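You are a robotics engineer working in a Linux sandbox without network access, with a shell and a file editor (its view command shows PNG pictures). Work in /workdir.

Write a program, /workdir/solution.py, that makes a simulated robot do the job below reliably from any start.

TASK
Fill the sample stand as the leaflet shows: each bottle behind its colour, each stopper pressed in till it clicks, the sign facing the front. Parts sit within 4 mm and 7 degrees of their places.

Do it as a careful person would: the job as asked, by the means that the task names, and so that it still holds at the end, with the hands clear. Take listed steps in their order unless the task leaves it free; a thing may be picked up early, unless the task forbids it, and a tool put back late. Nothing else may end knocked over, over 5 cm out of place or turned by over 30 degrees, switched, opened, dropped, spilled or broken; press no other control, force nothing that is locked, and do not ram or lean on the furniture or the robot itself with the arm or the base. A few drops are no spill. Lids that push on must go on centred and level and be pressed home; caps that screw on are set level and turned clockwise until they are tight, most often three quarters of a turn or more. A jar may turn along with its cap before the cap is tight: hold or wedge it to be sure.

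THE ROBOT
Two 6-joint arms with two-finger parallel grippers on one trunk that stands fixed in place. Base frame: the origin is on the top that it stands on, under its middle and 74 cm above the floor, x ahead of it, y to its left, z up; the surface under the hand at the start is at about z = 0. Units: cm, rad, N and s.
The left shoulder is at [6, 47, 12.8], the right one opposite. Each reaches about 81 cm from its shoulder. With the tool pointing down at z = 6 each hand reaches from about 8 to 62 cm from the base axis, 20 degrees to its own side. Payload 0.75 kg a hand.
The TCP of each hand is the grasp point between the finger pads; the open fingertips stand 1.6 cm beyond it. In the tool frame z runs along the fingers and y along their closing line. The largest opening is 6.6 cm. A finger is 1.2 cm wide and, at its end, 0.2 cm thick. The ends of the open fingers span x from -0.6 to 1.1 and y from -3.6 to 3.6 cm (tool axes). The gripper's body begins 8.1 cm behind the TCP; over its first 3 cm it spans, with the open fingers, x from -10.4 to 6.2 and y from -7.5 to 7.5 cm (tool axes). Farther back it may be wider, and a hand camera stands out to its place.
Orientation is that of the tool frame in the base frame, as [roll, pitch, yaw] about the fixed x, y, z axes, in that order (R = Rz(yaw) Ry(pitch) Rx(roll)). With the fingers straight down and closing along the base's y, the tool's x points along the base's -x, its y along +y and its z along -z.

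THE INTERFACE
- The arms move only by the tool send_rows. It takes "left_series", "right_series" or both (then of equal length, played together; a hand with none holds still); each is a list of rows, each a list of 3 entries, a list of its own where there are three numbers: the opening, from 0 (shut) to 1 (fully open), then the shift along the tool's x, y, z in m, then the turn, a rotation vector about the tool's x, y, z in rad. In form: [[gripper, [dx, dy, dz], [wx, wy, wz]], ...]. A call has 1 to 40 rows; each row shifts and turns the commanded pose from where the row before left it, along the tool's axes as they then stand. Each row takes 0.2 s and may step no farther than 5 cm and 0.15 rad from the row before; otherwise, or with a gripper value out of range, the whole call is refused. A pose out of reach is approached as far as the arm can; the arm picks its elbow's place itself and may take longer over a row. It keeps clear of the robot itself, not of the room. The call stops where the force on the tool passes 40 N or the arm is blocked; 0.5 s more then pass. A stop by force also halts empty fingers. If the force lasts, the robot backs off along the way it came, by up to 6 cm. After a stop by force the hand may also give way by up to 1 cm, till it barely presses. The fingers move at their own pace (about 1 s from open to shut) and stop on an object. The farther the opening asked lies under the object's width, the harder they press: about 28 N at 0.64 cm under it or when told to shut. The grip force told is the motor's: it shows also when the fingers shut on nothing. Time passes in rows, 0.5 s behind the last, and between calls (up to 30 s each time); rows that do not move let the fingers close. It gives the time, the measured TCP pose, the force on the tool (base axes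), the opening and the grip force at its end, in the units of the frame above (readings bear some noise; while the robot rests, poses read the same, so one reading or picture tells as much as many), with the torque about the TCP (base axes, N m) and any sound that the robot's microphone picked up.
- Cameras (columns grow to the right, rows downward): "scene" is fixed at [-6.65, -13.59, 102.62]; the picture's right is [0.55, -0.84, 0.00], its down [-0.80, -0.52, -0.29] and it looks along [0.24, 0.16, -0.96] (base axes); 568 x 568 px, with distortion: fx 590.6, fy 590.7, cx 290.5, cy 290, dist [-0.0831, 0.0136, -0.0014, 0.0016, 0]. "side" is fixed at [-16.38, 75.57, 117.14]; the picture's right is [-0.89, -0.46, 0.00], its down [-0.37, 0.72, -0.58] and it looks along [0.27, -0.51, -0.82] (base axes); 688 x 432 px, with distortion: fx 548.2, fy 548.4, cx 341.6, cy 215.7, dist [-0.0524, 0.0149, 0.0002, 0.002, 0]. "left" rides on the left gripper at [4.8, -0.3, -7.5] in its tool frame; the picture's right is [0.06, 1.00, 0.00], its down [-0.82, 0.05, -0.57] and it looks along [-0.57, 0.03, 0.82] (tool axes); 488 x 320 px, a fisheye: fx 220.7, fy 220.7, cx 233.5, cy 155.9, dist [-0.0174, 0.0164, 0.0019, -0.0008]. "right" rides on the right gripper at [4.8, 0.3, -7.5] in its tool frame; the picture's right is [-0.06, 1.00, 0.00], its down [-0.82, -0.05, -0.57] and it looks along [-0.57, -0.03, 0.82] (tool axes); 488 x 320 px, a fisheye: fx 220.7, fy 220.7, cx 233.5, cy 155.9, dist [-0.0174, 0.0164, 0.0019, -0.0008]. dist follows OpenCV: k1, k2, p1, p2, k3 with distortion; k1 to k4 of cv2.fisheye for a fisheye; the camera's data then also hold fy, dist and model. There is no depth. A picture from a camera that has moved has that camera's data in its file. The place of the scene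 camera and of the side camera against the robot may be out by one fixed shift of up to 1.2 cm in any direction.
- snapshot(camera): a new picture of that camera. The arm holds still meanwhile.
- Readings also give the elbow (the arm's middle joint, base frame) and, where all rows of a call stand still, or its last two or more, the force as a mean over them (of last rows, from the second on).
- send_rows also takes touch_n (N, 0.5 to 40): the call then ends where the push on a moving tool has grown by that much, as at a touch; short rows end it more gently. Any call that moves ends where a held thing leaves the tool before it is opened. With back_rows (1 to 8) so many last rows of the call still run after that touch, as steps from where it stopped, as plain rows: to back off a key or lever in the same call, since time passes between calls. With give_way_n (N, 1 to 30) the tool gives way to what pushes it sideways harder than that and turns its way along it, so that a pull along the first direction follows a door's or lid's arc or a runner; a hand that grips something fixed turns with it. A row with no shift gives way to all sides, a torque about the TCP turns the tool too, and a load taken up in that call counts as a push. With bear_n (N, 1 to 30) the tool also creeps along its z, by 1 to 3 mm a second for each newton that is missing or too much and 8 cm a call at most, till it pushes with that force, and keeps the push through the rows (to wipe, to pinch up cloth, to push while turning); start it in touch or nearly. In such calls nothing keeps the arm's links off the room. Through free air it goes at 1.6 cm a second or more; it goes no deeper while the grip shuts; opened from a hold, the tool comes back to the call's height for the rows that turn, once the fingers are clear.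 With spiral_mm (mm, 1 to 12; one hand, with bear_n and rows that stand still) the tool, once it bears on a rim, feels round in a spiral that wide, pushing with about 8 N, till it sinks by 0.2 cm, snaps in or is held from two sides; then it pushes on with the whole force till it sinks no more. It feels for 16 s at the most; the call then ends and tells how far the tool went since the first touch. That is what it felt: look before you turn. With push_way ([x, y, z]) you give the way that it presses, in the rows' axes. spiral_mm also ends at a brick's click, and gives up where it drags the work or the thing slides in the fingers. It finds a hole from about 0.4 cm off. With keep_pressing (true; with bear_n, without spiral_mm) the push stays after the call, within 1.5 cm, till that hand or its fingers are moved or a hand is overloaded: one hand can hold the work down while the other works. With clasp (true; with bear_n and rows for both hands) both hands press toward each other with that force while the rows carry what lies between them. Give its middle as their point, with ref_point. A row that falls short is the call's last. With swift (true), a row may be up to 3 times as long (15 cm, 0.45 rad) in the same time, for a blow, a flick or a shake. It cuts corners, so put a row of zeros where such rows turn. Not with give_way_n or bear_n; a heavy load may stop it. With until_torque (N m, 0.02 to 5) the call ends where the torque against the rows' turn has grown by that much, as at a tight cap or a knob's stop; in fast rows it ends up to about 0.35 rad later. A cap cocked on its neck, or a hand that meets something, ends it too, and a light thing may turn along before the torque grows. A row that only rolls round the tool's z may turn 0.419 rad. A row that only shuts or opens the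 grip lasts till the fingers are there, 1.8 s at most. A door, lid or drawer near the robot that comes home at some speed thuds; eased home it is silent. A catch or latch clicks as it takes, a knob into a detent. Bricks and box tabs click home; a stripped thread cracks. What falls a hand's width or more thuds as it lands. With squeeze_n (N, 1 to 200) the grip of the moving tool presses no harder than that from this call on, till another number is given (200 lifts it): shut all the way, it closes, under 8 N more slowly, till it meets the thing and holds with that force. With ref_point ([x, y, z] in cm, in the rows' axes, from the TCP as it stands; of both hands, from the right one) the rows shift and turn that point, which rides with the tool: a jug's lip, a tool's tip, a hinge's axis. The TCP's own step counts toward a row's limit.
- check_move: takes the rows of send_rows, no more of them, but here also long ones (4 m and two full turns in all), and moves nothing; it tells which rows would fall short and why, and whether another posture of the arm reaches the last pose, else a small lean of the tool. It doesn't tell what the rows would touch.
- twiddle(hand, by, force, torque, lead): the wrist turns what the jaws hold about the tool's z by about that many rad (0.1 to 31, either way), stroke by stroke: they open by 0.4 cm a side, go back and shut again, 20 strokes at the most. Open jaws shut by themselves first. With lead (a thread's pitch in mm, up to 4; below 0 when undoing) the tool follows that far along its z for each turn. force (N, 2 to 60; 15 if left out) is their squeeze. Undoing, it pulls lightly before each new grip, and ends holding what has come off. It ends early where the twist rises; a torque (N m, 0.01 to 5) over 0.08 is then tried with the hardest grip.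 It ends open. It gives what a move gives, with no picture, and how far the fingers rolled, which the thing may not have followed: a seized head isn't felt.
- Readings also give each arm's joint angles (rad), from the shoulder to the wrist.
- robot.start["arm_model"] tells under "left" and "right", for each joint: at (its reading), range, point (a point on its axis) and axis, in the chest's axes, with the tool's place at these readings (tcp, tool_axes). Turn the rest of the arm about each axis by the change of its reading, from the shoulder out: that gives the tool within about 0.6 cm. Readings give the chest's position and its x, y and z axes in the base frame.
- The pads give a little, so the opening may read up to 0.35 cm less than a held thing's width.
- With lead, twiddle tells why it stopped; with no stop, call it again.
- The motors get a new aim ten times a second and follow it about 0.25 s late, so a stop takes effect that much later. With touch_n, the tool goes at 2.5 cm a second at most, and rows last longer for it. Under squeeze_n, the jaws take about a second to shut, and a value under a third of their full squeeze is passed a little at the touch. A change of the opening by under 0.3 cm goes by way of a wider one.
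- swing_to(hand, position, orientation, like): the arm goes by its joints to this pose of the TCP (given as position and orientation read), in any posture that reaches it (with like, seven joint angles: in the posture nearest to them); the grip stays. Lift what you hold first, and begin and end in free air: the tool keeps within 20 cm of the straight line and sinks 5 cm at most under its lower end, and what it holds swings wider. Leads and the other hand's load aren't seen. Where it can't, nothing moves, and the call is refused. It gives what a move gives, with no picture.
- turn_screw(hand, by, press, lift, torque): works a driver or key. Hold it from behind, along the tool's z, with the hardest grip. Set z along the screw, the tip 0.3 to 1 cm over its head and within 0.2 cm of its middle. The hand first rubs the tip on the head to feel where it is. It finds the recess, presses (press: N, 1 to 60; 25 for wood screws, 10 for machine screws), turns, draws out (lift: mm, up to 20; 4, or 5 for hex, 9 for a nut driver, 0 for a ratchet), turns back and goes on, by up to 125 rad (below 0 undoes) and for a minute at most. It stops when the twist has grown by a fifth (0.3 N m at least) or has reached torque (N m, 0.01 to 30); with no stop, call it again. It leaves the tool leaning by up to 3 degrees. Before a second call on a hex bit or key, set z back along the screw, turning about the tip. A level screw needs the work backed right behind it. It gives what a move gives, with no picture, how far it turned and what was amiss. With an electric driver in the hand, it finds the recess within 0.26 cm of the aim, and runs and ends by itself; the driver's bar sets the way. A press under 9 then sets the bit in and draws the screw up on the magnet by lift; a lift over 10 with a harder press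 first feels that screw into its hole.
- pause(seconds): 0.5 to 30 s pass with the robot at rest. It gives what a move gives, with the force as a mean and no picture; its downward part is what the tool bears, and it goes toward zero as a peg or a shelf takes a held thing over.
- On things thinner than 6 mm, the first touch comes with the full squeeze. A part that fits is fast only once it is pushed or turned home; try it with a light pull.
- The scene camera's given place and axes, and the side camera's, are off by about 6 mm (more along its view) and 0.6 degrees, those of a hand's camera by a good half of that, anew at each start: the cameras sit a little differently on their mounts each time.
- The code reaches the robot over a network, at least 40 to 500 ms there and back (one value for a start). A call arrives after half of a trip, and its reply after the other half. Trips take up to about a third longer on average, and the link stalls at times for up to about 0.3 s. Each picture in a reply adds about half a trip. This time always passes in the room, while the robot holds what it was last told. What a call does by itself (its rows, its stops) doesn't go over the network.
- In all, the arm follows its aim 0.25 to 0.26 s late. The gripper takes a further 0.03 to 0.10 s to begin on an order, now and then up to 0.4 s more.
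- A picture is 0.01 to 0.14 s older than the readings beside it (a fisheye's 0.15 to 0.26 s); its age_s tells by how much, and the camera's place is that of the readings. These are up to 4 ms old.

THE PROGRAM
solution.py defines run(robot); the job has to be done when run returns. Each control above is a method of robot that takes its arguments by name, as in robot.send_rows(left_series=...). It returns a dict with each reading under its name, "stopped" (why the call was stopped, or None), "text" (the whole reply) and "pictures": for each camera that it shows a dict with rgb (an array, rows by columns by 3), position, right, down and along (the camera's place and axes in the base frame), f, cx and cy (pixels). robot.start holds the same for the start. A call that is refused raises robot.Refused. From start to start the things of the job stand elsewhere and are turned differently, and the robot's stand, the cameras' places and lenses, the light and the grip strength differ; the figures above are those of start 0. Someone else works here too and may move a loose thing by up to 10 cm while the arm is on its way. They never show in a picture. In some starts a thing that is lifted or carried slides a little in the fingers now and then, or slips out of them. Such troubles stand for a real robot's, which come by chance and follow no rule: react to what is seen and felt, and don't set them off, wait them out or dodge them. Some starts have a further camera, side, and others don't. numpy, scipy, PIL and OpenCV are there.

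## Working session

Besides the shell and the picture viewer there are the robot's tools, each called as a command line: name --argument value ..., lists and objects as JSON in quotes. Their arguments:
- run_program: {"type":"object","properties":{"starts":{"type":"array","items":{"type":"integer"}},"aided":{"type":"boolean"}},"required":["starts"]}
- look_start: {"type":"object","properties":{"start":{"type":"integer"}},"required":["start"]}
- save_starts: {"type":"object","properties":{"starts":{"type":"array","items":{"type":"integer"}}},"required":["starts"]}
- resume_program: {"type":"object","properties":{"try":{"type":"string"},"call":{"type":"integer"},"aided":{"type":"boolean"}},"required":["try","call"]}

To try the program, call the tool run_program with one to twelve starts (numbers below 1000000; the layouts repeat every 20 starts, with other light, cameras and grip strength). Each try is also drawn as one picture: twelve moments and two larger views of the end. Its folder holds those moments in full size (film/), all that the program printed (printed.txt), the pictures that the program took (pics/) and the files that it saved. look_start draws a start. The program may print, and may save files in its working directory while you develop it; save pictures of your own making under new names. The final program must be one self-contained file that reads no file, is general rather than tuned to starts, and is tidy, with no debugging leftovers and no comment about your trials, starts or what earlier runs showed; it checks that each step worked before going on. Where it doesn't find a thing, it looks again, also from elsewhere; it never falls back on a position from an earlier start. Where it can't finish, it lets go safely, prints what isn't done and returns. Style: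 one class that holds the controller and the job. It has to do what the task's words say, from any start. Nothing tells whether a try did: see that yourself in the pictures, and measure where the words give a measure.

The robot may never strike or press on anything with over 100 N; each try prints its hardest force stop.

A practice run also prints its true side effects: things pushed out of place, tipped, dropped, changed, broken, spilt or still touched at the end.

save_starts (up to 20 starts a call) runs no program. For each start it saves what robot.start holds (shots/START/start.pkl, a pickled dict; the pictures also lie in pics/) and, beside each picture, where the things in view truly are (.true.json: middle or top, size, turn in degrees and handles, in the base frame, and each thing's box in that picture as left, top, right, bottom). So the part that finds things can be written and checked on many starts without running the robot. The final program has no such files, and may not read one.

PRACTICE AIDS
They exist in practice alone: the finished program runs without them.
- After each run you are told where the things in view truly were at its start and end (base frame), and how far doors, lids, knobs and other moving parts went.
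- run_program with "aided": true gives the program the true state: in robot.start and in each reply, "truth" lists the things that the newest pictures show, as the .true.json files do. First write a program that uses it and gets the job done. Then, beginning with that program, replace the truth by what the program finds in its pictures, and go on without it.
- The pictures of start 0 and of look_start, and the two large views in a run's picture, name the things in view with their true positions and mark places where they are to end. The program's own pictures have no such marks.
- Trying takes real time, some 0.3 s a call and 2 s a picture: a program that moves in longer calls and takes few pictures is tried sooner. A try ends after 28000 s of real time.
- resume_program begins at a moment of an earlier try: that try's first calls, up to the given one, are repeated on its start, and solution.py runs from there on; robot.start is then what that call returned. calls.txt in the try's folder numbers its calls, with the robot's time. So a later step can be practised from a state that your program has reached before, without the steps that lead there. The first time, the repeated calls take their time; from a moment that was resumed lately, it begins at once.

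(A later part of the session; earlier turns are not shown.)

```bash
cd /workdir; cat src/d_see.py
```

```text
# ------------------------------------------------------------------ the filter's make-up

# An arm's errors: joint offsets, shift of its base, sag of two joints, offsets that wander with the posture.
WANDER = np.array([0.002, 0.003, 0.003, 0.005, 0.005, 0.005])
ARM_SIGMA = np.r_[[0.008] * 3, [0.045] * 3, [0.8] * 3, 0.004, 0.004, WANDER]
EYE = {camera: camera + ' camera' for camera in ('scene', 'side') + HANDS}
SIZES = {**dict.fromkeys(HANDS, len(ARM_SIGMA)), **dict.fromkeys([*EYE.values(), *KIND], 6)}
STATES = sum(SIZES.values())
INDEX = {name: slice(end - SIZES[name], end) for name, end in zip(SIZES, np.cumsum(list(SIZES.values())))}
TABLE = (34, 0), (40, 70)       # middle and half size of the part that is searched
TABLE_TOP = square((30, 0), (30, 65), 2.5)
STEP = {'stand': 1.2, 'tray': 1.0, 'leaflet': 1.5, 'sign': 0.8, 'bottle': 0.6, 'stopper': 0.5}
RATING = {'stand': 0.3, 'tray': 0.45, 'leaflet': 0.4, 'sign': 0.15, 'bottle': 0.25, 'stopper': 0.3}
FAINT_RATING, LEAST_RESEMBLANCE = 0.2, 20


def sigma(level, height, tilt, yaw, pose=np.eye(4)):
    """The covariance of a pose, in its own frame."""
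    change = adjoint(frame(axes=pose[:3, :3].T))
    return change @ np.diag([level, level, height, tilt, tilt, yaw]) ** 2 @ change.T


class SampleStandJob:
    """Sees the things, moves the arms and does the job."""

    def __init__(self, robot):
        self.robot, self.reply = robot, robot.start
        self.arm = {hand: np.zeros(len(ARM_SIGMA)) for hand in HANDS}
        self.spread = np.zeros((STATES, STATES))
        self.parent, self.local, self.gain, self.shoulder = {}, {}, {}, {}
        for hand in HANDS:
            self.spread[INDEX[hand], INDEX[hand]] = np.diag(ARM_SIGMA ** 2)
            self.shoulder[hand] = np.add(self.reply['chest position'], self.reply['arm_model'][hand]['point'][1])
        for camera, picture in self.reply['pictures'].items():
            if camera in HANDS:
                mount = inv(self.reading(camera)) @ camera_pose(picture)
                self.place(EYE[camera], camera, mount, sigma(0.3, 0.3, 0.004, 0.004))
            else:
                self.place(EYE[camera], None, camera_pose(picture), sigma(1.0, 1.4, 0.012, 0.012))
        self.opening = dict.fromkeys(HANDS, FULL_OPENING)
        self.calibrated, self.done, self.clicked = set(), set(), False
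        self.shunned, self.decoys, self.missed = [], [], []     # tool poses, places and parts that came to nothing

    # -------------------------------------------------------------- where things are

    def reading(self, hand):
        axes = Rotation.from_euler('xyz', self.reply[hand + '_orientation']).as_matrix()
        return frame(self.reply[hand + '_position'], axes)

    def joints(self, hand):
        return np.delete(self.reply[hand + '_joint angles'], 2)

    def width(self, hand):
        return self.reply[hand + '_width']

    def accept(self, reply):
        """Take new readings; the farther the joints have gone, the more their offsets have wandered."""
        before = {hand: self.joints(hand) for hand in HANDS}
        self.reply = reply
        self.clicked = self.clicked or 'snap' in reply.get('heard', '')
        for hand in HANDS:
            kept = np.exp(-norm(self.joints(hand) - before[hand]) / 0.8)
            part = slice(INDEX[hand].stop - 6, INDEX[hand].stop)
            self.arm[hand][-6:] *= kept
            self.spread[part] *= kept
            self.spread[:, part] *= kept
            self.spread[part, part] += (1 - kept ** 2) * np.diag(WANDER ** 2)

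    @staticmethod
    def joint_error(q, arm):
        forearm = np.sin(q[1] + q[2])
        return arm[:6] + arm[11:] + (0, arm[9] * (np.sin(q[1] + 0.2) + forearm), arm[10] * forearm, 0, 0, 0)

    def true_tool(self, hand, arm):
        """The pose of the tool, if the arm has these errors."""
        q = self.joints(hand)
        change = forward(hand, q + self.joint_error(q, arm))[0] @ inv(forward(hand, q)[0])
        return frame(self.shoulder[hand] + arm[6:9]) @ change @ frame(-self.shoulder[hand]) @ self.reading(hand)

    def joints_for(self, hand, pose):
        q = backward(hand, frame(-self.shoulder[hand] - self.arm[hand][6:9]) @ pose)
        return q - self.joint_error(q, self.arm[hand])

    def reading_for(self, hand, pose):
        return frame(self.shoulder[hand]) @ forward(hand, self.joints_for(hand, pose))[0]

    def where(self, name):
        """The pose of a hand's tool, a camera or a thing; each rides on its parent, None being the room."""
        if name is None:
            return np.eye(4)
        if name in HANDS:
            return self.true_tool(name, self.arm[name])
        return self.where(self.parent[name]) @ self.local[name]

    def slope(self, name):
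        """How that pose changes, in its own frame, with the filter's state."""
        slope = np.zeros((6, STATES))
        if name in HANDS:
            back, nudges = inv(self.where(name)), 1e-4 * np.eye(len(ARM_SIGMA))
            changes = [untwist(back @ self.true_tool(name, self.arm[name] + nudge)) for nudge in nudges]
            slope[:, INDEX[name]] = 1e4 * np.transpose(changes)
        elif name is not None:
            slope = adjoint(inv(self.local[name])) @ self.slope(self.parent[name])
            slope[:, INDEX[name]] += np.eye(6)
        return slope

    def relation(self, base, name):
        """The pose of one thing in the frame of another, and its slope."""
        pose = inv(self.where(base)) @ self.where(name)
        return pose, self.slope(name) - adjoint(inv(pose)) @ self.slope(base)

    def place(self, name, parent, pose, spread):
        """Know a thing anew."""
        self.parent[name], self.local[name] = parent, pose
        self.spread[INDEX[name]] = self.spread[:, INDEX[name]] = 0
        self.loosen(name, spread)

    def loosen(self, name, spread):
        self.spread[INDEX[name], INDEX[name]] += spread

    def attach(self, name, parent):
        """Let a thing ride on another from now on."""
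        change = np.eye(STATES)
        self.local[name], change[INDEX[name]] = self.relation(parent, name)
        self.parent[name] = parent
        self.spread = change @ self.spread @ change.T

    def forget(self, name):
        for child in [child for child, parent in self.parent.items() if parent == name]:
            self.forget(child)
        self.parent.pop(name, None)
        self.local.pop(name, None)

    def middle(self, name):
        return apply(self.where(name), MIDDLE[KIND[name]] * Z)

    def load(self, hand):
        """The part that the hand holds, or None."""
        return next((name for name in PARTS if self.parent.get(name) == hand), None)

    def rides(self, name, *bases):
        """Whether a thing is one of the bases or rides on one."""
        return name in bases or name in KIND and self.rides(self.parent[name], *bases)

    def solids_of(self, names):
        return [solid for name in names if name in self.local for solid in moved(self.where(name), SOLIDS[KIND[name]])]

    def solids(self, *left_out):
        """The solids of all things that are known, but for the named ones and what rides on them."""
        return self.solids_of(name for name in KIND
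                              if name in self.local and not self.rides(name, *filter(None, left_out)))

    def limb(self, hand, pose=None):
        """The solids of an arm as it stands, or with its tool at the pose."""
        q = self.joints(hand) if pose is None else self.joints_for(hand, pose)
        pose = self.where(hand) if pose is None else pose
        shoulder = self.shoulder[hand] + self.arm[hand][6:9]
        elbow, wrist = shoulder + forward(hand, q)[1:]
        return moved(pose, GRIPPER + fingers(self.width(hand))) + [
            rod(shoulder, elbow, 4), rod(elbow, wrist, 3.5), rod(wrist, apply(pose, -14 * Z), 3.5)]

    def body(self, base=ARM_BASE):
        return TRUNK + [solid for hand in HANDS for solid in moved(flat(*self.shoulder[hand][:2]), base)]

    # -------------------------------------------------------------- seeing

    def look(self, camera):
        """A new picture, balanced, with a mask of the part that is free of the hand's own fingers."""
        view = dict(self.robot.snapshot(camera=camera)['pictures'][camera], camera=camera, likeness={})
        view['pose'] = self.where(EYE[camera])
        view['lens'] = np.zeros(view['rgb'].shape[:2], np.uint8)
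        view['lens'][2:-2, 2:-2] = 255
        view['free'] = view['lens'].copy()
        if camera in HANDS:
            mask_hand(view, self.local[EYE[camera]], self.width(camera))
        gain = table_gain(view, TABLE_TOP[~blocked(view['pose'][:3, 3], TABLE_TOP, self.screens(view, None))])
        if gain is not None:
            self.gain[camera] = gain
        view['image'] = cv2.GaussianBlur((view['rgb'] * self.gain.get(camera, 1.0)).astype(np.float32), (0, 0), 0.7)
        view['burnt'] = cv2.blur(view['rgb'], (3, 3)) > 245
        return view

    def screens(self, view, name):
        """The solids that may hide a thing in the picture, but for those that ride on it."""
        arms = [solid for hand in HANDS if hand != view['camera'] for solid in self.limb(hand)]
        return self.solids(name) + arms + self.body()

    def search(self, view, name, centre, reach, attitudes, barred=()):
        """The rating and the pose at which the picture best shows a thing, within reach of the centre."""
        kind, eye, screens = KIND[name], view['pose'][:3, 3], self.screens(view, name)
        step = min(STEP[kind], np.min(reach) / 4)
        poses = scatter(square(centre, reach, step), attitudes)
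        core = cells(view, poses, [CORE[kind]])
        poses = poses[((view['free'][core] > 0) & (likeness(view, 'table')[core] < 0.6))[:, 0]]
        if len(poses):
            core = apply(poses, [CORE[kind]])[:, 0]
            poses = poses[~blocked(eye, core, screens) & (distance(core, self.solids(name) + list(barred)) > 0.2)]
        if not len(poses):
            return 0.0, None
        for share in (0.5, 0.25, 0.12, 0):
            ratings = rate(view, MARKS[name], facing(poses, eye) if kind in ROUND else poses)
            best = poses[np.argsort(-ratings)[:20]]
            poses = jostle(best, share * step, share * np.array([0] if len(attitudes) == 1 else [-0.1, 0, 0.1]))
        return ratings.max(), best[0]

    def play(self, name):
        """The covariance of the ways in which a thing may have been moved without notice."""
        parent = self.parent[name]
        if parent in HANDS:
            change = adjoint(inv(self.local[name]) @ frame(PAD))
            return change @ np.diag([0.4, 0.03, 0.5, 0.006, 0.1, 0.006]) ** 2 @ change.T
        if parent == 'stand' or parent in BOTTLES:
            return sigma(0.2, 0.6, 0.04, 0.01)
        return sigma(0.8, 0.02, 0.002, 0.06, self.where(name))

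    def outline(self, view, name):
        """A function that gives the edges of a thing which nothing hides from the eye."""
        screens = self.screens(view, name)
        riders = self.solids_of(other for other in self.local if other != name and self.rides(other, name))
        riders = moved(inv(self.where(name)), riders)

        def visible(eye):
            model = OUTLINES[name](eye)
            return model[~blocked(eye, model[:, :3], moved(inv(view['guess']), screens) + riders)]
        return visible

    def in_sight(self, view, name):
        """Whether enough of a thing's edges should show in the picture for it to be fitted."""
        view['guess'] = self.where(name)
        seen = inv(view['pose']) @ view['guess']
        points = self.outline(view, name)(inv(seen)[:3, 3])[:, :3]
        shown = np.sum(view['free'][cells(view, view['guess'][None], points)] > 0)
        return shown > LEAST_EDGES[KIND[name]] / LEAST_SHARE[KIND[name]] and norm(seen[:3, 3]) < 45

    def expect(self, view, name):
        """The pose at which a thing should show in the camera's frame, its slope and its covariance."""
        seen, slope = self.relation(EYE[view['camera']], name)
        return seen, slope, slope @ self.spread @ slope.T + picture_noise(name, seen)

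    def learn(self, view, name, outline, fitted):
        """Update the filter from the edges of a thing that were found at the fitted pose."""
        while True:
            seen, slope, spread = self.expect(view, name)
            _, _, fitted, left = fit_edges(view, seen, spread, outline, (2, 2), fitted)
            gain = self.spread @ slope.T @ inv(spread)
            news = untwist(inv(seen) @ fitted)
            change = gain @ news
            for hand in HANDS:
                self.arm[hand] += change[INDEX[hand]]
            for other in self.local:
                self.local[other] = self.local[other] @ twist(change[INDEX[other]])
            if max(abs(change[INDEX[hand]][:6]).max() for hand in HANDS) < 0.02:
                break
        self.spread = self.spread - gain @ (spread - left) @ gain.T
        self.spread = (self.spread + self.spread.T) / 2
        view['pose'] = self.where(EYE[view['camera']])

    def observe(self, view, name, guesses, least_share):
        """Fit a thing's edges from each guess of its pose, the likeliest first, and learn from the best fit."""
        seen, _, spread = self.expect(view, name)
        play, outline, fits = self.play(name), self.outline(view, name), []
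        for guess in guesses:
            view['guess'], start = guess, inv(view['pose']) @ guess
            widest = np.clip(0.6 * view['f'] / norm(apply(start, CORE[KIND[name]])), 4, 12)
            fits.append(fit_edges(view, start, spread + play, outline, np.geomspace(widest, 2, 6), start))
        favour = 1.8 if self.parent[name] in HANDS else 1.0
        good, share, fitted, left = max(fits, key=lambda fit: fit[0] * fit[1] * (favour if fit is fits[0] else 1))
        view['guess'], news = view['pose'] @ fitted, untwist(inv(seen) @ fitted)
        surprise = news @ np.linalg.solve(spread + left, news) > 25
        if good < LEAST_EDGES[KIND[name]] * (1.5 if surprise else 1) or share < least_share:
            return False
        if surprise:
            self.loosen(name, play * max(1, news @ np.linalg.solve(spread + play, news)))
        self.learn(view, name, outline, fitted)
        return True

    def observe_fingers(self, view):
        """Learn from the fingers' edges how the camera sits on the hand."""
        hand, bare = view['camera'], dict(view, free=view['lens'])
        model = finger_outline(self.width(hand))
        seen, _, spread = self.expect(view, hand)
        good, share, fitted, _ = fit_edges(bare, seen, spread, lambda eye: model, (24, 24, 16, 12, 8, 5, 3, 2), seen)
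        if good < 50 or share < 0.6:
            return False
        self.learn(bare, hand, lambda eye: model, fitted)
        return True

    def track(self, view, name, reach=0.0):
        """Observe a thing where it should be or, as it may have been moved, within reach of there."""
        pose, kind, parent = self.where(name), KIND[name], self.parent[name]
        guesses = [pose]
        if (name, parent) == ('sign', 'stand'):
            guesses += [self.seat(name) @ frame(axes=turn(lean * X)) for lean in SIGN_LEANS]
        if parent in HANDS:
            guesses += [self.where(parent) @ slide @ self.local[name] for slide in SLIDES]
        elif reach:
            turns = [0] if kind in ROUND and tilt_of(pose) < 0.3 else np.arange(-1, 1.01, 0.1) * min(0.2 * reach, 1)
            attitudes = [frame(pose[2, 3] * Z, turn(angle * Z) @ pose[:3, :3]) for angle in turns]
            rating, found = self.search(view, name, pose[:3, 3], reach, attitudes)
            guesses += [found] if rating > RATING[kind] else []
        return self.observe(view, name, guesses, LEAST_SHARE[kind])

    def follow(self, view, *names):
        """Follow things that are known by their colours alone, if they have been moved."""
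        for name in [name for name in names if name in self.local]:
            pose = self.where(name)
            attitudes = [flat(0, 0, yaw_of(pose) + angle) for angle in np.arange(-1, 1.01, 0.125)]
            rating, found = self.search(view, name, pose[:3, 3], 12, attitudes)
            if rating > max(RATING[name], rate(view, MARKS[name], pose[None])[0] + 0.15):
                self.place(name, None, found, sigma(0.5, 0.02, 0.002, 0.04))

    def candidates(self, view, name, area, attitudes, least):
        """The few poses in an area at which the picture may show a thing, the best first."""
        barred = list(self.decoys)
        for _ in range(3):
            rating, pose = self.search(view, name, *area, attitudes, barred)
            if rating <= least:
                return
            yield pose
            barred.append(post(3, -4, 4, frame(apply(pose, CORE[KIND[name]]))))

    def discover(self, view, names):
        """Search the whole picture for things that stand on the table, the surest first."""
        for name in sorted(names, key=lambda name: -self.search(view, name, *TABLE, RESTS[KIND[name]])[0]):
            for pose in self.candidates(view, name, TABLE, RESTS[KIND[name]], RATING[KIND[name]]):
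                pose = faced(view, pose) if name == 'sign' else pose
                self.place(name, None, pose, sigma(1.0, 0.02, 0.002, 0.05))
                if name not in OUTLINES or self.observe(view, name, [pose], SURE_SHARE):
                    break
                self.forget(name)

    def suspects(self, view, name):
        """Points at which a picture seems to show a lost round part: on the table, the tray or the stand."""
        kind, found = KIND[name], []
        for base, (_, height) in {None: ('table', 0), **SUPPORTS}.items():
            known = self.solids_of(other for other in KIND if other != base)
            rest = dict(view, free=view['free'] * ~covered(view, known))
            attitudes = [raised(pose, height) for pose in FALLEN[kind][:2] + FALLEN[kind][2:26:2]]
            area = (self.where(base)[:2, 3], 17) if base else TABLE
            found += [apply(pose, MIDDLE[kind] * Z)
                      for pose in self.candidates(rest, name, area, attitudes, FAINT_RATING)]
        return found

    def resting(self, views, name, centre):
        """The resemblance and the pose at which the pictures best show a round part that has fallen near the centre."""
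        middle, places = MIDDLE[KIND[name]] * Z, square(centre, 4.5, 0.45)
        others = self.solids_of(other for other in KIND if other not in SUPPORTS) + self.body()
        for base, (_, height) in SUPPORTS.items():
            places[distance(places + Z, self.solids_of([base])) < 0.3, 2] = height
        for view in views:
            grounds = {colour: covered(view, self.solids_of([base])) for base, (colour, _) in SUPPORTS.items()}
            view['evidence'] = evidence(view, list({colour for *_, colour in SECTIONS[name]}), {'table': 1, **grounds},
                                        (view['free'] > 0) & ~covered(view, others))
        fits = {}
        for attitude in FALLEN[KIND[name]]:
            poses = scatter(places, [attitude])
            for step in (0.3, 0.15, 0):
                scores = resemblance(views, name, poses) * (distance(apply(poses, [middle])[:, 0], others) > 0.6)
                pose = poses[scores.argmax()]
                heights = (-1, 0, 1) if pose[2, 3] > attitude[2, 3] + 0.1 else (0,)
                poses = scatter(step * grid((-1, 0, 1), (-1, 0, 1), heights), [pose])
            fits.setdefault(round(tilt_of(pose), 1), []).append((scores.max(), pose))
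        rivals = [max(alike, key=lambda fit: fit[0]) for alike in fits.values()]
        return max(rivals, key=lambda fit: fit[0] + 0.35 * self.support(views, name, fit[1]))

    def support(self, views, name, pose):
        """How many edges in the pictures speak for a pose of a lost part; an upright one has a head start."""
        self.place(name, None, pose, sigma(0.15, 0.1, 0.05, 0.08, pose))
        count = 18 * (tilt_of(pose) < 0.3)
        for view in views:
            view['guess'], (seen, _, spread) = pose, self.expect(view, name)
            count += fit_edges(view, seen, spread, self.outline(view, name), (3, 2, 2), seen)[0]
        self.forget(name)
        return count
```

```bash
cd /workdir; cat src/e_move.py src/f_plan.py
```

```text
    # -------------------------------------------------------------- weighing poses

    def bearing(self, hand, place):
        return heading(place - self.shoulder[hand])

    def strain(self, hand, pose, slack=0.0):
        """A cost for being near the arm's limits; infinite beyond them."""
        q = self.joints_for(hand, pose)
        margin = np.r_[q - JOINT_MIN, JOINT_MAX - q]
        if margin.min() < -slack:
            return np.inf
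        return 2.5 * np.sum(np.maximum(1 - margin / COMFORT, 0) ** 2) + 0.2 * q[3] ** 2 + 0.05 * q[5] ** 2

    def dislike(self, pose):
        """A cost for holding the tool as it was when something went wrong."""
        return 2.0 * sum(norm(pose[:2, 3] - other[:2, 3]) < 3 and norm(pose[:3, :3] - other[:3, :3]) < 0.6
                         for other in self.shunned)

    @staticmethod
    def room(poses, shape, solids, table=True):
        """The least gap, beyond what they need, between the points of a shape at the poses and the solids."""
        points = apply(np.array(poses), shape[0])
        gaps = distance(points, solids)
        return np.min((np.minimum(gaps, points[..., 2]) if table else gaps) - shape[1])

    def obstacles(self, hand, *left_out):
        return self.solids(*left_out) + self.body() + self.limb(OTHER[hand], self.parking(OTHER[hand]))

    def easiest(self, hand, poses, rise, opening, hard, soft):
        """The cost and the best of the poses to come straight down on, clear of hard and far from soft solids."""
        shape, best = hand_points(opening), (np.inf, None)
        strains = [self.strain(hand, pose) + self.strain(hand, raised(pose, rise)) + self.dislike(pose)
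                   for pose in poses]
        for k in np.argsort(strains):
            if strains[k] >= best[0]:
                break
            way = [raised(poses[k], height) for height in np.linspace(0, rise, 4)]
            cost = strains[k] + 4 * max(1 - self.room(way, shape, soft, table=False) / 1.5, 0) ** 2
            if cost < best[0] and self.room(way, shape, hard) > 0 and self.permitted(hand, way[::-1], opening):
                best = cost, poses[k]
        return best

    def permitted(self, hand, way, opening):
        """Whether the robot lets the tool go through the poses; it is asked only if they pass near an arm's base."""
        if self.room(way, hand_points(opening), self.body(BASE_GUARD), table=False) > 0:
            return True
        way = arc(self.where(hand), way[0], self.shoulder[hand])[::3] + way
        series = rows([self.reading(hand)] + [self.reading_for(hand, pose) for pose in way], opening)
        return 'short' not in self.robot.check_move(**{hand + '_series': series})['text']

    def vantages(self, hand, point, yaws, reach, slant, avoid):
        """Poses from which the hand's camera sees the point, those nearest to the wished one first."""
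        options = []
        for yaw, aside, steeper, farther in grid(yaws, wrap(circle(20)), (-0.2, 0, 0.2, 0.4, 0.6), (0, 5, 10, 16)):
            pose = viewpoint(point, yaw + aside, reach + farther, slant + steeper)
            cost = 2 * aside ** 2 + 6 * steeper ** 2 + 0.15 * farther
            options.append((cost + self.strain(hand, pose) + self.dislike(pose) if cost < 12 else np.inf, pose))
        costs, poses = map(np.array, zip(*options))
        costs += 4 * blocked(point, (poses @ self.local[EYE[hand]])[:, :3, 3], self.solids())
        shape, solids = hand_points(self.opening[hand]), self.obstacles(hand) + self.body(BASE_GUARD) + list(avoid)
        return (poses[k] for k in np.argsort(costs)
                if costs[k] < np.inf and self.room([poses[k]], shape, solids) > (2 if hand in self.calibrated else 4))

    def parking(self, hand):
        """Out of the other arm's way; with a load, well within the table's edge."""
        x, y, yaw = (28, 45, 0) if self.load(hand) else (23, 64, 0.8)
        return tool((x, y * SIDE[hand], 28), yaw * SIDE[hand])

    def aloft(self, hand, pose, height):
        """The pose lifted to the height and drawn in till the arm reaches it."""
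        pose = raised(pose, max(height - pose[2, 3], 0))
        wrist = apply(pose, -HAND_LENGTH * Z) - self.shoulder[hand] - self.arm[hand][6:9]
        excess = norm(wrist[:2]) - np.sqrt(max(59.0 ** 2 - wrist[2] ** 2, 0))
        return frame(-max(excess, 0) * unit(wrist * (1, 1, 0))) @ pose

    def route(self, hand, goal):
        """Poses that lead up, across and down to the goal, no higher than the things on the way require."""
        start, load = self.where(hand), self.load(hand)
        points, need = hand_points(self.width(hand) if load else max(self.opening[hand], self.width(hand)))
        if load:
            carried = skin(moved(self.local[load], SOLIDS[KIND[load]]))
            points, need = np.vstack([points, carried]), np.r_[need, np.full(len(carried), 0.2)]
        shape, solids = (points, need), self.solids(load) + self.body(ARM_BASE + BASE_GUARD) + self.limb(OTHER[hand])
        ends = min(self.room([start, goal], shape, solids) - 0.2, 0.3)
        best = (-np.inf, None)
        for stops in self.crossings(hand, start, goal):
            across = [pose for a, b in zip(stops, stops[1:]) for pose in arc(a, b, self.shoulder[hand])]
            path = line(start, stops[0]) + across + line(stops[-1], goal)
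            if all(self.strain(hand, pose, slack=0.1) < np.inf for pose in across + [goal]):
                spare = min(self.room(across, shape, solids) - 1.5, self.room(path, shape, solids) - ends)
                spare -= 0.5 * any(self.strain(hand, pose) == np.inf for pose in across)
                best = max(best, (spare, path), key=lambda option: option[0])
                if spare >= 0:
                    break
        return best[1] if best[0] > -1.2 else None

    def crossings(self, hand, start, goal):
        """Lists of stops from over the start to over the goal: straight, drawn in, or turning beside the things."""
        lowest = max(start[2, 3], goal[2, 3])
        ends = [[self.aloft(hand, pose, lowest + extra) for pose in (start, goal)] for extra in (0, 3, 6, 9, 13, 18)]
        for up, over in ends:
            yield up, over
            yield up, self.drawn_in(hand, up), self.drawn_in(hand, over), over
        for bearing in (0, 0.5 * SIDE[hand]):
            for up, over in ends:
                yield up, self.swung(hand, up, bearing), self.swung(hand, over, bearing), over

    def drawn_in(self, hand, pose):
        """The pose with its wrist brought to a middling radius and its yaw in line with the arm."""
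        bearing = self.bearing(hand, pose[:3, 3])
        axes = turn((bearing - yaw_of(pose)) * Z) @ pose[:3, :3]
        place = self.shoulder[hand] + turn(bearing * Z) @ (38 * X) + HAND_LENGTH * axes[:, 2]
        return frame((*place[:2], pose[2, 3]), axes)

    def swung(self, hand, pose, bearing):
        """The pose with its wrist brought in and swung round the shoulder to the bearing."""
        wrist = apply(pose, -HAND_LENGTH * Z) - self.shoulder[hand]
        change = flat(0, 0, bearing) @ frame((32 - norm(wrist[:2])) * X) @ flat(0, 0, -heading(wrist))
        return frame(self.shoulder[hand]) @ change @ frame(-self.shoulder[hand]) @ pose

    # -------------------------------------------------------------- moving

    def send(self, hand, targets, hold=1, **options):
        """Go through the poses, given as they should read. False if a touch ended the move."""
        shoulder, poses = frame(self.shoulder[hand]), [self.reading(hand)]
        for target in targets:
            poses += line(poses[-1], shoulder @ within_limits(hand, inv(shoulder) @ target), 4.5, 0.14)
        series = rows(poses + poses[-1:] * hold, self.opening[hand])
        for first in range(0, len(series), 40):
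            self.accept(self.robot.send_rows(**{hand + '_series': series[first:first + 40]}, **options))
            stopped, text = self.reply['stopped'], self.reply['text']
            if 'as much as was asked' in text or 'bear_n' in options:
                return False
            if stopped or targets and 'short by' in text:
                self.check_load(hand)
                raise RuntimeError(f'the {hand} arm was stopped: {stopped or "out of reach"}')
        return True

    def reach_any(self, hand, goals):
        """Go to the first of the goals to which there is a free way; False if there is none."""
        path = next(filter(None, (self.route(hand, goal) for goal in goals)), None)
        if path:
            self.send(hand, [self.reading_for(hand, raised(pose, 0.5)) for pose in path])
            self.check_load(hand)
        return bool(path)

    def travel(self, hand, goal):
        if not self.reach_any(hand, [goal]):
            self.shunned.append(goal)
            raise RuntimeError(f'the {hand} hand finds no free way')

    def visit(self, hand, point, yaws, reach, slant=0.55, avoid=()):
        """Bring the hand's camera to where it sees the point; False if it can't get there."""
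        return self.reach_any(hand, islice(self.vantages(hand, point, yaws, reach, slant, avoid), 0, 60, 2))

    def park(self, hand):
        if norm(self.where(hand)[:3, 3] - self.parking(hand)[:3, 3]) > 5:
            self.opening[hand] = 0 if self.load(hand) else FULL_OPENING
            self.travel(hand, self.parking(hand))

    def grip(self, hand, opening, hold=2):
        self.opening[hand] = opening
        self.send(hand, [], hold)

    def slide(self, hand, shift, step, **options):
        start = self.reading(hand)
        return self.send(hand, line(start, frame(shift) @ start, step), **options)

    def lift(self, hand, height):
        """Go straight up; the joints' friction would draw the tool inward as it starts."""
        start = self.reading(hand)
        outward = turn(self.bearing(hand, start[:3, 3]) * Z) @ (0.3, 0, 1)
        top = self.aloft(hand, self.where(hand), self.where(hand)[2, 3] + height)
        first = frame(outward) @ start
        last = frame(outward + top[:3, 3] - self.where(hand)[:3, 3]) @ start
        self.send(hand, line(start, first, 0.6) + line(first, last, 1.0))
        self.check_load(hand)

    def lower(self, hand, z, force, beyond=0.0):
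        """Go straight down to a height, or till something holds the tool up; returns how far that is above."""
        self.clicked = False
        for _ in range(6):
            before = self.where(hand)[2, 3]
            if before < z + 0.15 or self.clicked:
                break
            free = self.slide(hand, (z - beyond - before) * Z, 0.4, touch_n=force)
            if not free and before - self.where(hand)[2, 3] < 0.25:
                break
        return self.where(hand)[2, 3] - z

    def settle(self, hand, goal, tip, tolerance):
        """Come down on the goal always the same way, so that the joints' friction acts alike each time."""
        target = self.reading_for(hand, goal)
        above = raised(target, SETTLE_RISE)
        aside = frame(turn(self.bearing(hand, goal[:3, 3]) * Z) @ (0, 0.9, 0.4)) @ above
        for _ in range(4):
            self.send(hand, [aside, aside, above] + line(above, target, 0.7))
            miss = apply(self.reading(hand), tip) - apply(target, tip)
            askew = untwist(self.reading(hand) @ inv(target))[3:]
            if norm(miss[:2]) < tolerance and abs(miss[2]) < 0.4 and norm(askew) < 0.02:
                break
        self.check_load(hand)

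    def align(self, hand, goal, tips, tolerance, watch):
        """Settle on goal() and watch() by turns, till the tips lie over their places."""
        for attempt in range(5):
            if norm(self.where(hand)[:2, 3] - goal()[:2, 3]) > 2 or self.where(hand)[2, 3] > goal()[2, 3] + 5:
                self.travel(hand, raised(goal(), SETTLE_RISE))
            self.settle(hand, goal(), tips.mean(0), 0.7 * tolerance)
            watch()
            miss = apply(self.where(hand), tips) - apply(goal(), tips)
            if norm(miss[:, :2], axis=1).max() < tolerance * (1 + 0.25 * attempt):
                return
        raise RuntimeError(f'the {hand} hand does not come to rest on its mark')

    def check_load(self, hand):
        name = self.load(hand)
        if name and not self.holds(hand, name):
            raise RuntimeError(f'{name} has slipped out of the fingers')

    def holds(self, hand, name):
        least, most = WIDTH[KIND[name]]
        return least < self.width(hand) < most

    # -------------------------------------------------------------- choosing hands and grips

    def grips(self, name):
        """Groups of tool poses that hold a part; those of a group hold it alike."""
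        pose, kind = self.where(name), KIND[name]
        if kind == 'sign':
            return [[pose @ grip] for grip in SIGN_GRIPS]
        if tilt_of(pose) < 0.3:
            return [[pinch(apply(pose, PAD_HEIGHT[kind] * Z), yaw, lean) for yaw in circle(24)] for lean in LEANS]
        if tilt_of(pose) > 2.8:
            pad = apply(pose, (MIDDLE[kind] + 0.3) * Z)
            return [[pinch(pad, yaw, lean) for yaw in circle(24)] for lean in LYING_LEANS]
        return [[pinch(apply(pose, height * Z), heading(pose[:3, 2]) + flip, lean)]
                for height, flip, lean in grid(LYING_PADS[kind], (0, np.pi), LYING_LEANS)]

    def picking(self, hand, name, poses, extra=()):
        """The cost and the best of the tool poses for taking a part."""
        kind = KIND[name]
        return self.easiest(hand, poses, PICK_RISE[kind] + SETTLE_RISE + 1, OPENING[kind],
                            self.obstacles(hand) + list(extra),
                            self.obstacles(hand, name, 'holder') if kind != 'stopper' else self.obstacles(hand, 'tray'))

    def seat(self, name):
        base, pose = SEATS[name]
        return self.where(base) @ pose

    def placing(self, hand, name, held):
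        """The cost and the best tool pose for seating a part that lies so in the hand."""
        kind, seat = KIND[name], self.seat(name)
        poses = [seat @ flat(0, 0, spin) @ inv(held) for spin in circle(24 if kind in ROUND else 1)]
        soft = self.solids_of(other for other in ('leaflet',) + PARTS if other not in (name, SEATS[name][0]))
        cost, pose = self.easiest(hand, poses, CLEAR_HEIGHT - seat[2, 3], OPENING[kind],
                                  self.obstacles(hand, name), soft + self.body())
        return cost + awkwardness(held), pose

    def best_placing(self, name):
        """The least cost at which a bottle or a stopper could be seated, by either hand with any grip."""
        pad = PAD_HEIGHT[KIND[name]] * Z
        return min(self.placing(hand, name, inv(pinch(pad, 0, lean)))[0] for hand in HANDS for lean in LEANS)

    def setting(self, hand, name, held):
        """The cost and the tool pose for putting a part on the table: upright, else on its side."""
        kind = KIND[name]
        cost, pose = self.free_spot(hand, name, held, [np.eye(4)])
        if pose is None and kind in ROUND:
            cost, pose = self.free_spot(hand, name, held, LAID[kind], lambda place: self.rightable(name, place))
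            cost += LAYING_COST
        return cost, pose

    def free_spot(self, hand, name, held, attitudes, suits=lambda place: True):
        """The cost and the tool pose for putting a part down in one of the attitudes, if possible between the arms."""
        attitudes = [pose for pose in attitudes if self.room([pose @ inv(held)], hand_points(FULL_OPENING), []) > 0]
        solids, part = self.obstacles(hand, name), (skin(SOLIDS[KIND[name]]), 1.5)
        spots = grid(np.arange(12, 50, 3), np.arange(-51, 52, 3), [2])
        gaps = distance(spots, solids, 9)
        reaches = np.max([norm(spots - self.shoulder[side], axis=1) for side in HANDS], 0)
        order = [k for k in np.argsort(reaches - 2 * gaps) if gaps[k] > 4]
        best = (np.inf, None)
        for count, k in enumerate(order[:6] + order[6::3] if attitudes else []):
            places = [flat(*spots[k, :2], spin) @ attitude for spin in circle(16) for attitude in attitudes]
            poses = [place @ inv(held) for place in places if self.strain(hand, place @ inv(held)) < np.inf
                     and self.room([place], part, solids, False) > 0 and suits(place)]
            best = min(best, self.easiest(hand, poses, 8, FULL_OPENING, solids, solids), key=lambda option: option[0])
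            if best[0] < (1.5 if count < 5 else np.inf):
                break
        return best

    def rightable(self, name, place):
        """Whether a hand could take up a part that lies at the place with a grip that lets it stand it upright."""
        kind = KIND[name]
        grip = pinch(apply(place, PAD_HEIGHT[kind] * Z), heading(-place[:3, 2]), max(LYING_LEANS))
        way = [grip, raised(grip, 8)]
        return (any(sum(self.strain(hand, pose) for pose in way) < 3 for hand in HANDS) and
                self.room(way, hand_points(FULL_OPENING), self.solids(name) + self.body(BASE_GUARD), False) > 2)

    def handover(self, hand, held, offers):
        """The cost, the sign's pose and the other hand's grip for passing it on; offers lists (cost, grip)."""
        other, shape = OTHER[hand], hand_points(OPENING['sign'])
        giver = moved(inv(held), GRIPPER + fingers(OPENING['sign']))
        best = (np.inf, None, None)
        for cost, grip in offers:
            if cost >= best[0]:
                break
            way = [raised(grip, height) for height in (-PICK_RISE['sign'] - 1, 0, 3, 6)]
            if self.room(way, shape, giver, table=False) < 0.6:
                continue
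            for pose in MEETINGS:
                total = cost + self.strain(hand, raised(pose @ inv(held), 5))
                total += self.strain(other, raised(pose @ grip, 7)) if total < best[0] else 0
                if total < best[0] and self.room([pose @ inv(held), pose @ grip], shape, self.solids('sign')) > 2:
                    best = total, pose, grip
        return best

    def offers(self, hand):
        """The grips with which a hand could seat the sign, with their costs, the cheapest first."""
        costs = [self.placing(hand, 'sign', inv(grip))[0] for grip in SIGN_GRIPS]
        return [(costs[k], SIGN_GRIPS[k]) for k in np.argsort(costs) if costs[k] < np.inf]

    def detour(self, hand, name):
        """A function that gives the cost of seating a part, held in a given way, by passing it on first."""
        if name == 'sign':
            offers = self.offers(OTHER[hand])
            return lambda held: PASSING_COST + awkwardness(held) + self.handover(hand, held, offers)[0]
        best = self.best_placing(name)
        return lambda held: PASSING_COST + awkwardness(held) + best + self.setting(hand, name, held)[0]

    def choose_grip(self, name):
        """The hand and the tool pose with which a part is best taken, seeing where it has to go, or twice None."""
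        options = []
        for hand in HANDS:
            for poses in self.grips(name):
                cost, pose = self.picking(hand, name, poses)
                if pose is not None:
                    held = centred(inv(pose) @ self.where(name), KIND[name])
                    options.append([cost + self.placing(hand, name, held)[0], hand, pose, cost, held])
        if not options:
            return None, None
        best, detours = min(options, key=lambda option: option[0]), {}
        for option in sorted(options, key=lambda option: option[3] + awkwardness(option[4])):
            _, hand, _, cost, held = option
            if cost + PASSING_COST + awkwardness(held) < best[0]:
                detours[hand] = detours.get(hand) or self.detour(hand, name)
                option[0] = min(option[0], cost + detours[hand](held))
                best = min(best, option, key=lambda option: option[0])
        return best[1:3] if best[0] < np.inf else (None, None)

    def choose_push(self, name):
        """The hand, its first pose and the shift with which a push, on a bottle's end, best brings a part into the open."""
        pose, kind = self.where(name), KIND[name]
        part, solids = (skin(SOLIDS[kind]), 0), self.solids(name) + self.body()
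        best = (np.inf, None, None, None)
        for end, aside in grid(circle(2 if kind == 'bottle' else 4), (-0.5, -0.25, 0, 0.25, 0.5)):
            way = heading(pose[:3, 2]) + end
            shift = turn((way + aside) * Z) @ (PUSH_LENGTH * X)
            tip = self.middle(name) - turn(way * Z) @ (MIDDLE[kind] * X) - 2.2 * unit(shift)
            gaps = [self.room([frame(share * shift) @ pose], part, solids, False) for share in (0, 0.3, 0.6, 0.85)]
            if min(gaps) < gaps[0] - 0.3:
                continue
            for hand in HANDS:
                obstacles = self.obstacles(hand, name)
                poses = [pinch(tip, yaw, lean) for yaw, lean in grid(circle(16), LEANS)]
                poses = [start for start in poses if self.strain(hand, frame(shift) @ start) < np.inf and
                         self.room(line(start, frame(shift) @ start), hand_points(0), obstacles) > 0]
                cost, start = self.easiest(hand, poses, 6, 0, self.obstacles(hand), obstacles)
                best = min(best, (cost - 3 * min(gaps[-1], 3), hand, start, shift), key=lambda option: option[0])
        if best[0] == np.inf:
            raise RuntimeError(f'{name} is out of reach')
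        return best[1:]
```

```bash
cd /workdir; cat src/g_job.py
```

```text
    # -------------------------------------------------------------- looking for things

    def overviews(self):
        """Pictures of the table, from one place after the other."""
        for camera in [camera for camera in ('scene', 'side') if EYE[camera] in self.local]:
            for hand in HANDS:
                self.park(hand)
            yield self.look(camera)
        for hand in [hand for hand in HANDS if not self.load(hand)]:
            if 'stand' in self.local:
                self.calibrate(hand)
            for point in LOOKOUTS * (1, SIDE[hand], 1):
                self.park(OTHER[hand])
                if self.visit(hand, point, [self.bearing(hand, point)], 36):
                    yield self.look(hand)

    def find(self, *names):
        """Look from more and more places till all the things are found standing on the table."""
        stand_missing = 'stand' in names
        for view in self.overviews():
            for kind in STEP:
                self.discover(view, [name for name in names if KIND[name] == kind and name not in self.local])
                if kind == 'stand' and 'stand' in self.local and self.track(view, 'stand', 12):
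                    stand_missing = False
                if kind == 'sign' and view['camera'] in self.calibrated:
                    for name in self.glance(view, BOTTLES):
                        self.identify(view, name)
            missing = [name for name in names if name not in self.local or name == 'stand' and stand_missing]
            if not missing:
                return
        raise RuntimeError('not found: ' + ', '.join(missing))

    def seek(self, name):
        """Look for a lost bottle or stopper, and examine each place at which it may have come to rest."""
        for view in self.overviews():
            self.track(view, 'stand', 12)
            self.follow(view, 'tray')
            for point in self.suspects(view, name):
                if distance(point[None], self.decoys)[0] > 0 and self.examine(name, point):
                    return
        self.decoys = []
        self.missed.append(name)
        raise RuntimeError(f'not found: {name}')

    def examine(self, name, point):
        """Work out from three sides how a round part lies near the point; False if it isn't there."""
        self.forget(name)
        hand = min(HANDS, key=lambda hand: norm(point - self.shoulder[hand]))
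        self.park(OTHER[hand])
        self.opening[hand] = FULL_OPENING
        views = [self.look(hand) for aside in (-1.2, 0, 1.2)
                 if self.visit(hand, point, [self.bearing(hand, point) + aside], 23, 0.6)]
        score, pose = self.resting(views, name, point) if views else (0, None)
        if score > LEAST_RESEMBLANCE:
            self.place(name, None, pose, sigma(0.2, 0.1, 0.02, 0.08, pose))
            if self.track(views[-1], name):
                return True
            self.visit(hand, self.middle(name), [self.bearing(hand, point)], 20)
            if self.track(self.look(hand), name):
                return True
            self.forget(name)
        self.decoys.append(post(3, -5, 5, frame(point)))
        return False

    def survey(self):
        self.find(*[name for name in ('stand', 'leaflet', 'tray', 'sign') + BOTTLES if name not in self.local])
        self.place('holder', 'sign', frame(-self.where('sign')[2, 3] * Z), sigma(0.1, 0.1, 0.01, 0.01))
        for name, seat in zip(STOPPERS, TRAY_SEATS):
            self.place(name, 'tray', frame(seat), sigma(0.1, 0.04, 0.01, 0.01))
        for hand in HANDS[::-1]:
            self.calibrate(hand)

    def calibrate(self, hand):
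        """Learn the errors of an arm and its camera by looking at the stand from all round."""
        if hand in self.calibrated:
            return
        self.park(OTHER[hand])
        fingers_seen, stand_seen = self.observe_fingers(self.look(hand)), 0
        for aside, reach, slant in CALIBRATION_VIEWS:
            point = apply(self.where('stand'), STAND_TOP * Z)
            self.visit(hand, point, [self.bearing(hand, point) + aside], reach, slant)
            view = self.look(hand)
            fingers_seen += self.observe_fingers(view)
            stand_seen += self.track(view, 'stand', 2 if stand_seen else 8) or self.track(view, 'stand', 14)
            if fingers_seen and stand_seen >= 4:
                self.calibrated.add(hand)
                return
        raise RuntimeError(f'the {hand} camera could not be calibrated')

    def glance(self, view, names):
        """Follow those of the loose parts that should be in sight; yields the ones that are seen."""
        for name in names:
            if self.parent.get(name, 'lost') is None and self.in_sight(view, name):
                if self.track(view, name, 2) or self.track(view, name, 12):
                    yield name

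    def inspect(self, hand, name):
        """Look at a part that is to be taken, and at those that stand round it."""
        view = self.look(hand)
        if self.parent[name] == 'tray':
            self.follow(view, 'tray')
        if not (self.track(view, name, 2) or self.parent[name] != 'tray' and self.track(view, name, 12)):
            return None
        list(self.glance(view, [other for other in BOTTLES + ('sign',) if other != name]))
        return view

    def identify(self, view, name):
        """Whether a bottle's label has the colour that it was taken for; if not, the two bottles change names."""
        pose = facing(self.where(name)[None], view['pose'][:3, 3])
        colour = max(BOTTLES, key=lambda colour: rate(view, MARKS[colour][:2], pose)[0])
        if colour == name or self.parent.get(colour):
            return True
        self.forget(name)
        for new, place in ((name, self.local.get(colour)), (colour, pose[0])):
            if place is not None:
                self.place(new, None, place, sigma(0.5, 0.02, 0.002, 0.01, place))
        return False

    def check_face(self, view):
        """Make sure that the sign's print is on the side that is taken for its front."""
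        pose = self.where('sign')
        if not np.allclose(faced(view, pose), pose):
            self.place('sign', None, faced(view, pose), sigma(0.3, 0.02, 0.002, 0.02))
            self.track(view, 'sign')

    # -------------------------------------------------------------- taking parts

    def approach(self, hand, name, yaw):
        """A close picture of a part, from one side after the other; a part that isn't there is forgotten."""
        self.park(OTHER[hand])
        self.opening[hand] = FULL_OPENING
        for aside, reach in ((0, 20), (0.9, 26), (-0.9, 32)):
            point = apply(self.where(name), CORE[KIND[name]])
            self.visit(hand, point, yaw + aside + np.array([0.8, -0.8] if name == 'sign' else [0]), reach)
            view = self.inspect(hand, name)
            if view:
                return view
        self.forget(name)
        raise RuntimeError(f'{name} is no longer where it was')

    def fetch(self, name):
        if name not in self.local:
            return self.find(name) if name == 'sign' else self.seek(name)
        hand, pose = self.choose_grip(name)
        if hand is None:
            return self.dislodge(name)
        view = self.approach(hand, name, yaw_of(pose))
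        if self.seated(name):
            return self.done.add(name)
        if name in BOTTLES and not self.identify(view, name):
            return
        if name == 'sign':
            self.check_face(view)
        chosen, pose = self.choose_grip(name)
        if chosen == hand:
            self.grasp(hand, name, pose)
            self.lift(hand, DEPTH[KIND[name]] + 3)

    def dislodge(self, name):
        """Push a part that the fingers can't get round into the open."""
        if name == 'sign' or not self.examine(name, self.middle(name)):
            self.forget(name)
            raise RuntimeError(f'{name} is not within reach')
        if self.choose_grip(name)[0]:
            return
        hand, start, shift = self.choose_push(name)
        self.park(OTHER[hand])
        self.opening[hand] = 0
        self.align(hand, lambda: raised(start, 4), PAD[None], 0.2, lambda: None)
        if self.lower(hand, start[2, 3], 4) > 0.7:
            raise RuntimeError(f'the fingers met something beside {name}')
        self.slide(hand, shift, 0.5, touch_n=10)
        self.lift(hand, 6)
        self.examine(name, self.middle(name) + 0.8 * shift)

    def grasp(self, hand, name, pose):
        """Come down on a part with the tool at the pose and shut the fingers."""
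        kind, grip = KIND[name], inv(self.where(name)) @ pose

        def check():
            view = self.look(hand)
            if not self.track(view, name, 0 if name == 'sign' else 1.5) and self.in_sight(view, name):
                raise RuntimeError(f'{name} is not under the fingers')

        self.opening[hand] = OPENING[kind]
        self.align(hand, lambda: raised(self.where(name) @ grip, PICK_RISE[kind]), PAD[None], 0.18, check)
        if self.lower(hand, (self.where(name) @ grip)[2, 3], 6) > 0.7:
            raise RuntimeError(f'the fingers met something over {name}')
        held = inv(self.where(hand)) @ self.where(name)
        self.grip(hand, 0)
        if not self.holds(hand, name):
            raise RuntimeError(f'{name} was not gripped')
        if self.parent[name] == 'tray':
            self.loosen('tray', sigma(0.2, 0, 0, 0.015))
        if name == 'sign' and self.parent.get('holder') == 'sign':
            self.attach('holder', None)
        self.place(name, hand, centred(held, kind), np.zeros((6, 6)))
        self.loosen(name, 0.1 * self.play(name) + sigma(0.02, 0.02, 0.003, 0.003))

    # -------------------------------------------------------------- bringing them to their places

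    def deliver(self, hand, name):
        """Seat the part in the hand, or pass it on where that is easier."""
        self.park(OTHER[hand])
        held = self.local[name]
        cost, pose = self.placing(hand, name, held)
        if cost > PASSING_COST and cost >= self.detour(hand, name)(held):
            return self.hand_over(hand) if name == 'sign' else self.set_down(hand, name)
        seat = self.seat(name)
        self.travel(hand, raised(pose, CLEAR_HEIGHT - seat[2, 3]))
        if name == 'sign':
            self.send_observer(hand, pose, seat)
        if not (self.watch(hand, name)[1] or self.track(self.look('scene'), 'stand', 12)):
            return self.find('stand')
        slid = untwist(inv(held) @ self.local[name])
        if norm(self.seat(name)[:3, 3] - seat[:3, 3]) < 1.5 and norm(slid[3:5]) < 0.15:
            self.insert(hand, name, pose)

    def send_observer(self, hand, pose, sign):
        """Bring the free hand to where it sees the face of the sign, held by the other with the tool at the pose."""
        other, point = OTHER[hand], apply(sign, 6 * Z)
        avoid = self.limb(hand) + self.limb(hand, pose) + moved(sign, SOLIDS['sign'])
        self.opening[other] = FULL_OPENING
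        self.visit(other, point, yaw_of(sign) + np.array([0.5, -0.5]) * np.pi, 35, 1.0, avoid)

    def watch(self, hand, name):
        """Look at a part and its seat, at the sign also from the other hand; returns whether each showed."""
        base, seat_seen = SEATS[name][0], False
        for camera in (OTHER[hand], hand) if name == 'sign' else (hand,):
            view = self.look(camera)
            seat_seen |= self.track(view, 'stand') or self.in_sight(view, 'stand') and self.track(view, 'stand', 12)
            seat_seen |= base != 'stand' and self.track(view, base)
            part_seen = self.track(view, name)
        return part_seen, seat_seen

    def insert(self, hand, name, pose):
        """Bring a part over its seat, lower it in, let go and check it."""
        kind, (base, seat) = KIND[name], SEATS[name]
        spin = flat(0, 0, yaw_of(inv(self.seat(name)) @ pose @ self.local[name]) if kind in ROUND else 0)

        def check():
            if not self.watch(hand, name)[1]:
                raise RuntimeError(f'the seat of {name} cannot be made out')

        for aside in (0, 0, -0.2, 0.2) if kind == 'sign' else (0, 0, 0):
            def goal(height=DEPTH[kind] + 1):
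                return raised(self.seat(name) @ frame(aside * Y) @ spin @ inv(self.local[name]), height)

            self.align(hand, goal, apply(self.local[name], FEET[kind]), 0.1, check)
            if self.press(hand, name, goal(0)):
                break
            self.lift(hand, goal()[2, 3] + 1 - self.where(hand)[2, 3])
            self.loosen(name, 0.1 * self.play(name))
            check()
        else:
            raise RuntimeError(f'{name} does not go in')
        self.release(hand, name, base, seat @ spin, OPENING[kind])
        if self.watch(hand, name)[0] and self.seated(name):
            self.done.add(name)

    def press(self, hand, name, home):
        """Lower a part into its seat, a round one feeling for it if need be; True if the tool got home."""
        def arrived():
            miss = self.where(hand)[:3, 3] - home[:3, 3]
            return self.clicked if name in STOPPERS else miss[2] < 0.6 and norm(miss) < 1.2

        self.lower(hand, home[2, 3], 4, 0.4)
        for options in ({'bear_n': 8}, {'bear_n': 10, 'spiral_mm': 4}):
            if name != 'sign' and not arrived():
                self.send(hand, [], hold=8, push_way=(-self.where(hand)[2, :3]).tolist(), **options)
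        self.loosen('stand', sigma(0.1, 0, 0, 0.005))
        return arrived()

    def release(self, hand, name, parent, pose, opening):
        """Let go little by little, so that the part comes to rest between the fingers."""
        self.place(name, parent, pose, sigma(0.1 if parent else 0.3, 0.03, 0.03 if name == 'sign' else 0.005, 0.005))
        for gap in self.width(hand) + np.array([0.35, 0.7]):
            self.grip(hand, gap, hold=10 if name == 'sign' else 2)
        self.grip(hand, opening)
        self.lift(hand, PICK_RISE[KIND[name]] + 2)

    def set_down(self, hand, name):
        """Put a part on a free spot of the table; it is examined if it may roll or has given trouble."""
        held = self.local[name]
        _, pose = self.setting(hand, name, held)
        if pose is None and name != 'sign':
            _, pose = self.free_spot(hand, name, held, [grounded((tool(Z, 0) @ held)[:3, :3], SOLIDS[KIND[name]])])
        if pose is None:
            raise RuntimeError(f'there is no free spot for {name}')
        spot = pose @ held
        self.travel(hand, raised(pose, 5))
        self.track(self.look(hand), name)
        pose = spot @ inv(self.local[name])
        self.settle(hand, raised(pose, 1.5), self.local[name][:3, 3], 0.4)
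        if self.lower(hand, pose[2, 3], 3, 0.5) > 0.7:
            raise RuntimeError(f'something is under {name}')
        self.release(hand, name, None, frame((*self.where(name)[:2, 3], spot[2, 3]), spot[:3, :3]), FULL_OPENING)
        if tilt_of(spot) > 0.3 or self.shunned:
            self.examine(name, self.middle(name))

    def hand_over(self, hand):
        """Pass the sign to the other hand in the air."""
        other = OTHER[hand]
        _, meeting, grip = self.handover(hand, self.local['sign'], self.offers(other))
        if meeting is None:
            raise RuntimeError('the sign cannot be passed on')
        pose = meeting @ inv(self.local['sign'])
        self.travel(hand, raised(pose, SETTLE_RISE))
        self.settle(hand, pose, PAD, 0.5)
        self.send_observer(hand, pose, meeting)
        self.track(self.look(other), 'sign')
        self.grasp(other, 'sign', self.where('sign') @ grip)
        self.grip(hand, OPENING['sign'])
        self.lift(hand, PICK_RISE['sign'] + 2)
        self.park(hand)
        self.check_load(other)

    # -------------------------------------------------------------- the job

    def seated(self, name):
        base, seat = SEATS[name]
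        if self.parent.get(name) != base:
            return False
        miss, middle = inv(seat) @ self.local[name], MIDDLE[KIND[name]] * Z
        return norm(apply(miss, middle) - middle) < 0.33 and tilt_of(miss) < 0.1

    def recover(self):
        """After a trouble, give up what has slipped out and get the hands clear of the things."""
        for hand in HANDS:
            name = self.load(hand)
            if name and not self.holds(hand, name):
                at_seat = norm(self.where(name)[:3, 3] - self.seat(name)[:3, 3]) < DEPTH[KIND[name]] + 1.5
                self.forget(name)
                if at_seat:
                    self.place(name, *SEATS[name], sigma(0.1, 0.5, 0.03, 0.01))
            if not self.load(hand):
                self.grip(hand, max(self.opening[hand], min(self.width(hand) + 2, FULL_OPENING)))
            if self.where(hand)[2, 3] < 20:
                self.lift(hand, 6)

    def complete(self, name):
        """Work on a part, step by step and again after each trouble, till it is seated."""
        self.shunned, self.decoys, troubled = [], [], False
        for _ in range(24):
            if name in self.done or len(self.shunned) > 12 or self.missed.count(name) > 1:
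                break
            if troubled:
                troubled = not self.attempt(self.recover)
                if not troubled and len(self.shunned) > 3 and name != 'sign' and self.parent.get(name, 'lost') is None:
                    troubled = not self.attempt(self.examine, name, self.middle(name))
            elif self.parent.get(name) in HANDS:
                troubled = not self.attempt(self.deliver, self.parent[name], name)
            else:
                troubled = not self.attempt(self.fetch, name)
        for hand in 3 * HANDS:
            if self.load(hand) and not self.attempt(self.set_down, hand, self.load(hand)):
                self.attempt(self.recover)

    def attempt(self, step, *arguments):
        """Do a step; if it fails, say why and remember how the hands stood."""
        try:
            step(*arguments)
            return True
        except (RuntimeError, self.robot.Refused) as trouble:
            self.shunned += [self.where(hand) for hand in HANDS]
            self.note(trouble)
            return False

    def note(self, trouble):
        print('trouble:', trouble)

    def run(self):
        if self.attempt(self.survey) or self.attempt(self.recover) and self.attempt(self.survey):
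            for name in 2 * BOTTLES + 2 * STOPPERS + 2 * ('sign', *STOPPERS):
                if SEATS[name][0] in self.done | {'stand'} and not any(map(self.load, HANDS)):
                    self.complete(name)
        for hand in HANDS:
            self.attempt(self.park, hand)
        missing = [name for name in PARTS if name not in self.done]
        print('not done: ' + ', '.join(missing) if missing else 'the stand is filled')


def run(robot):
    SampleStandJob(robot).run()
```

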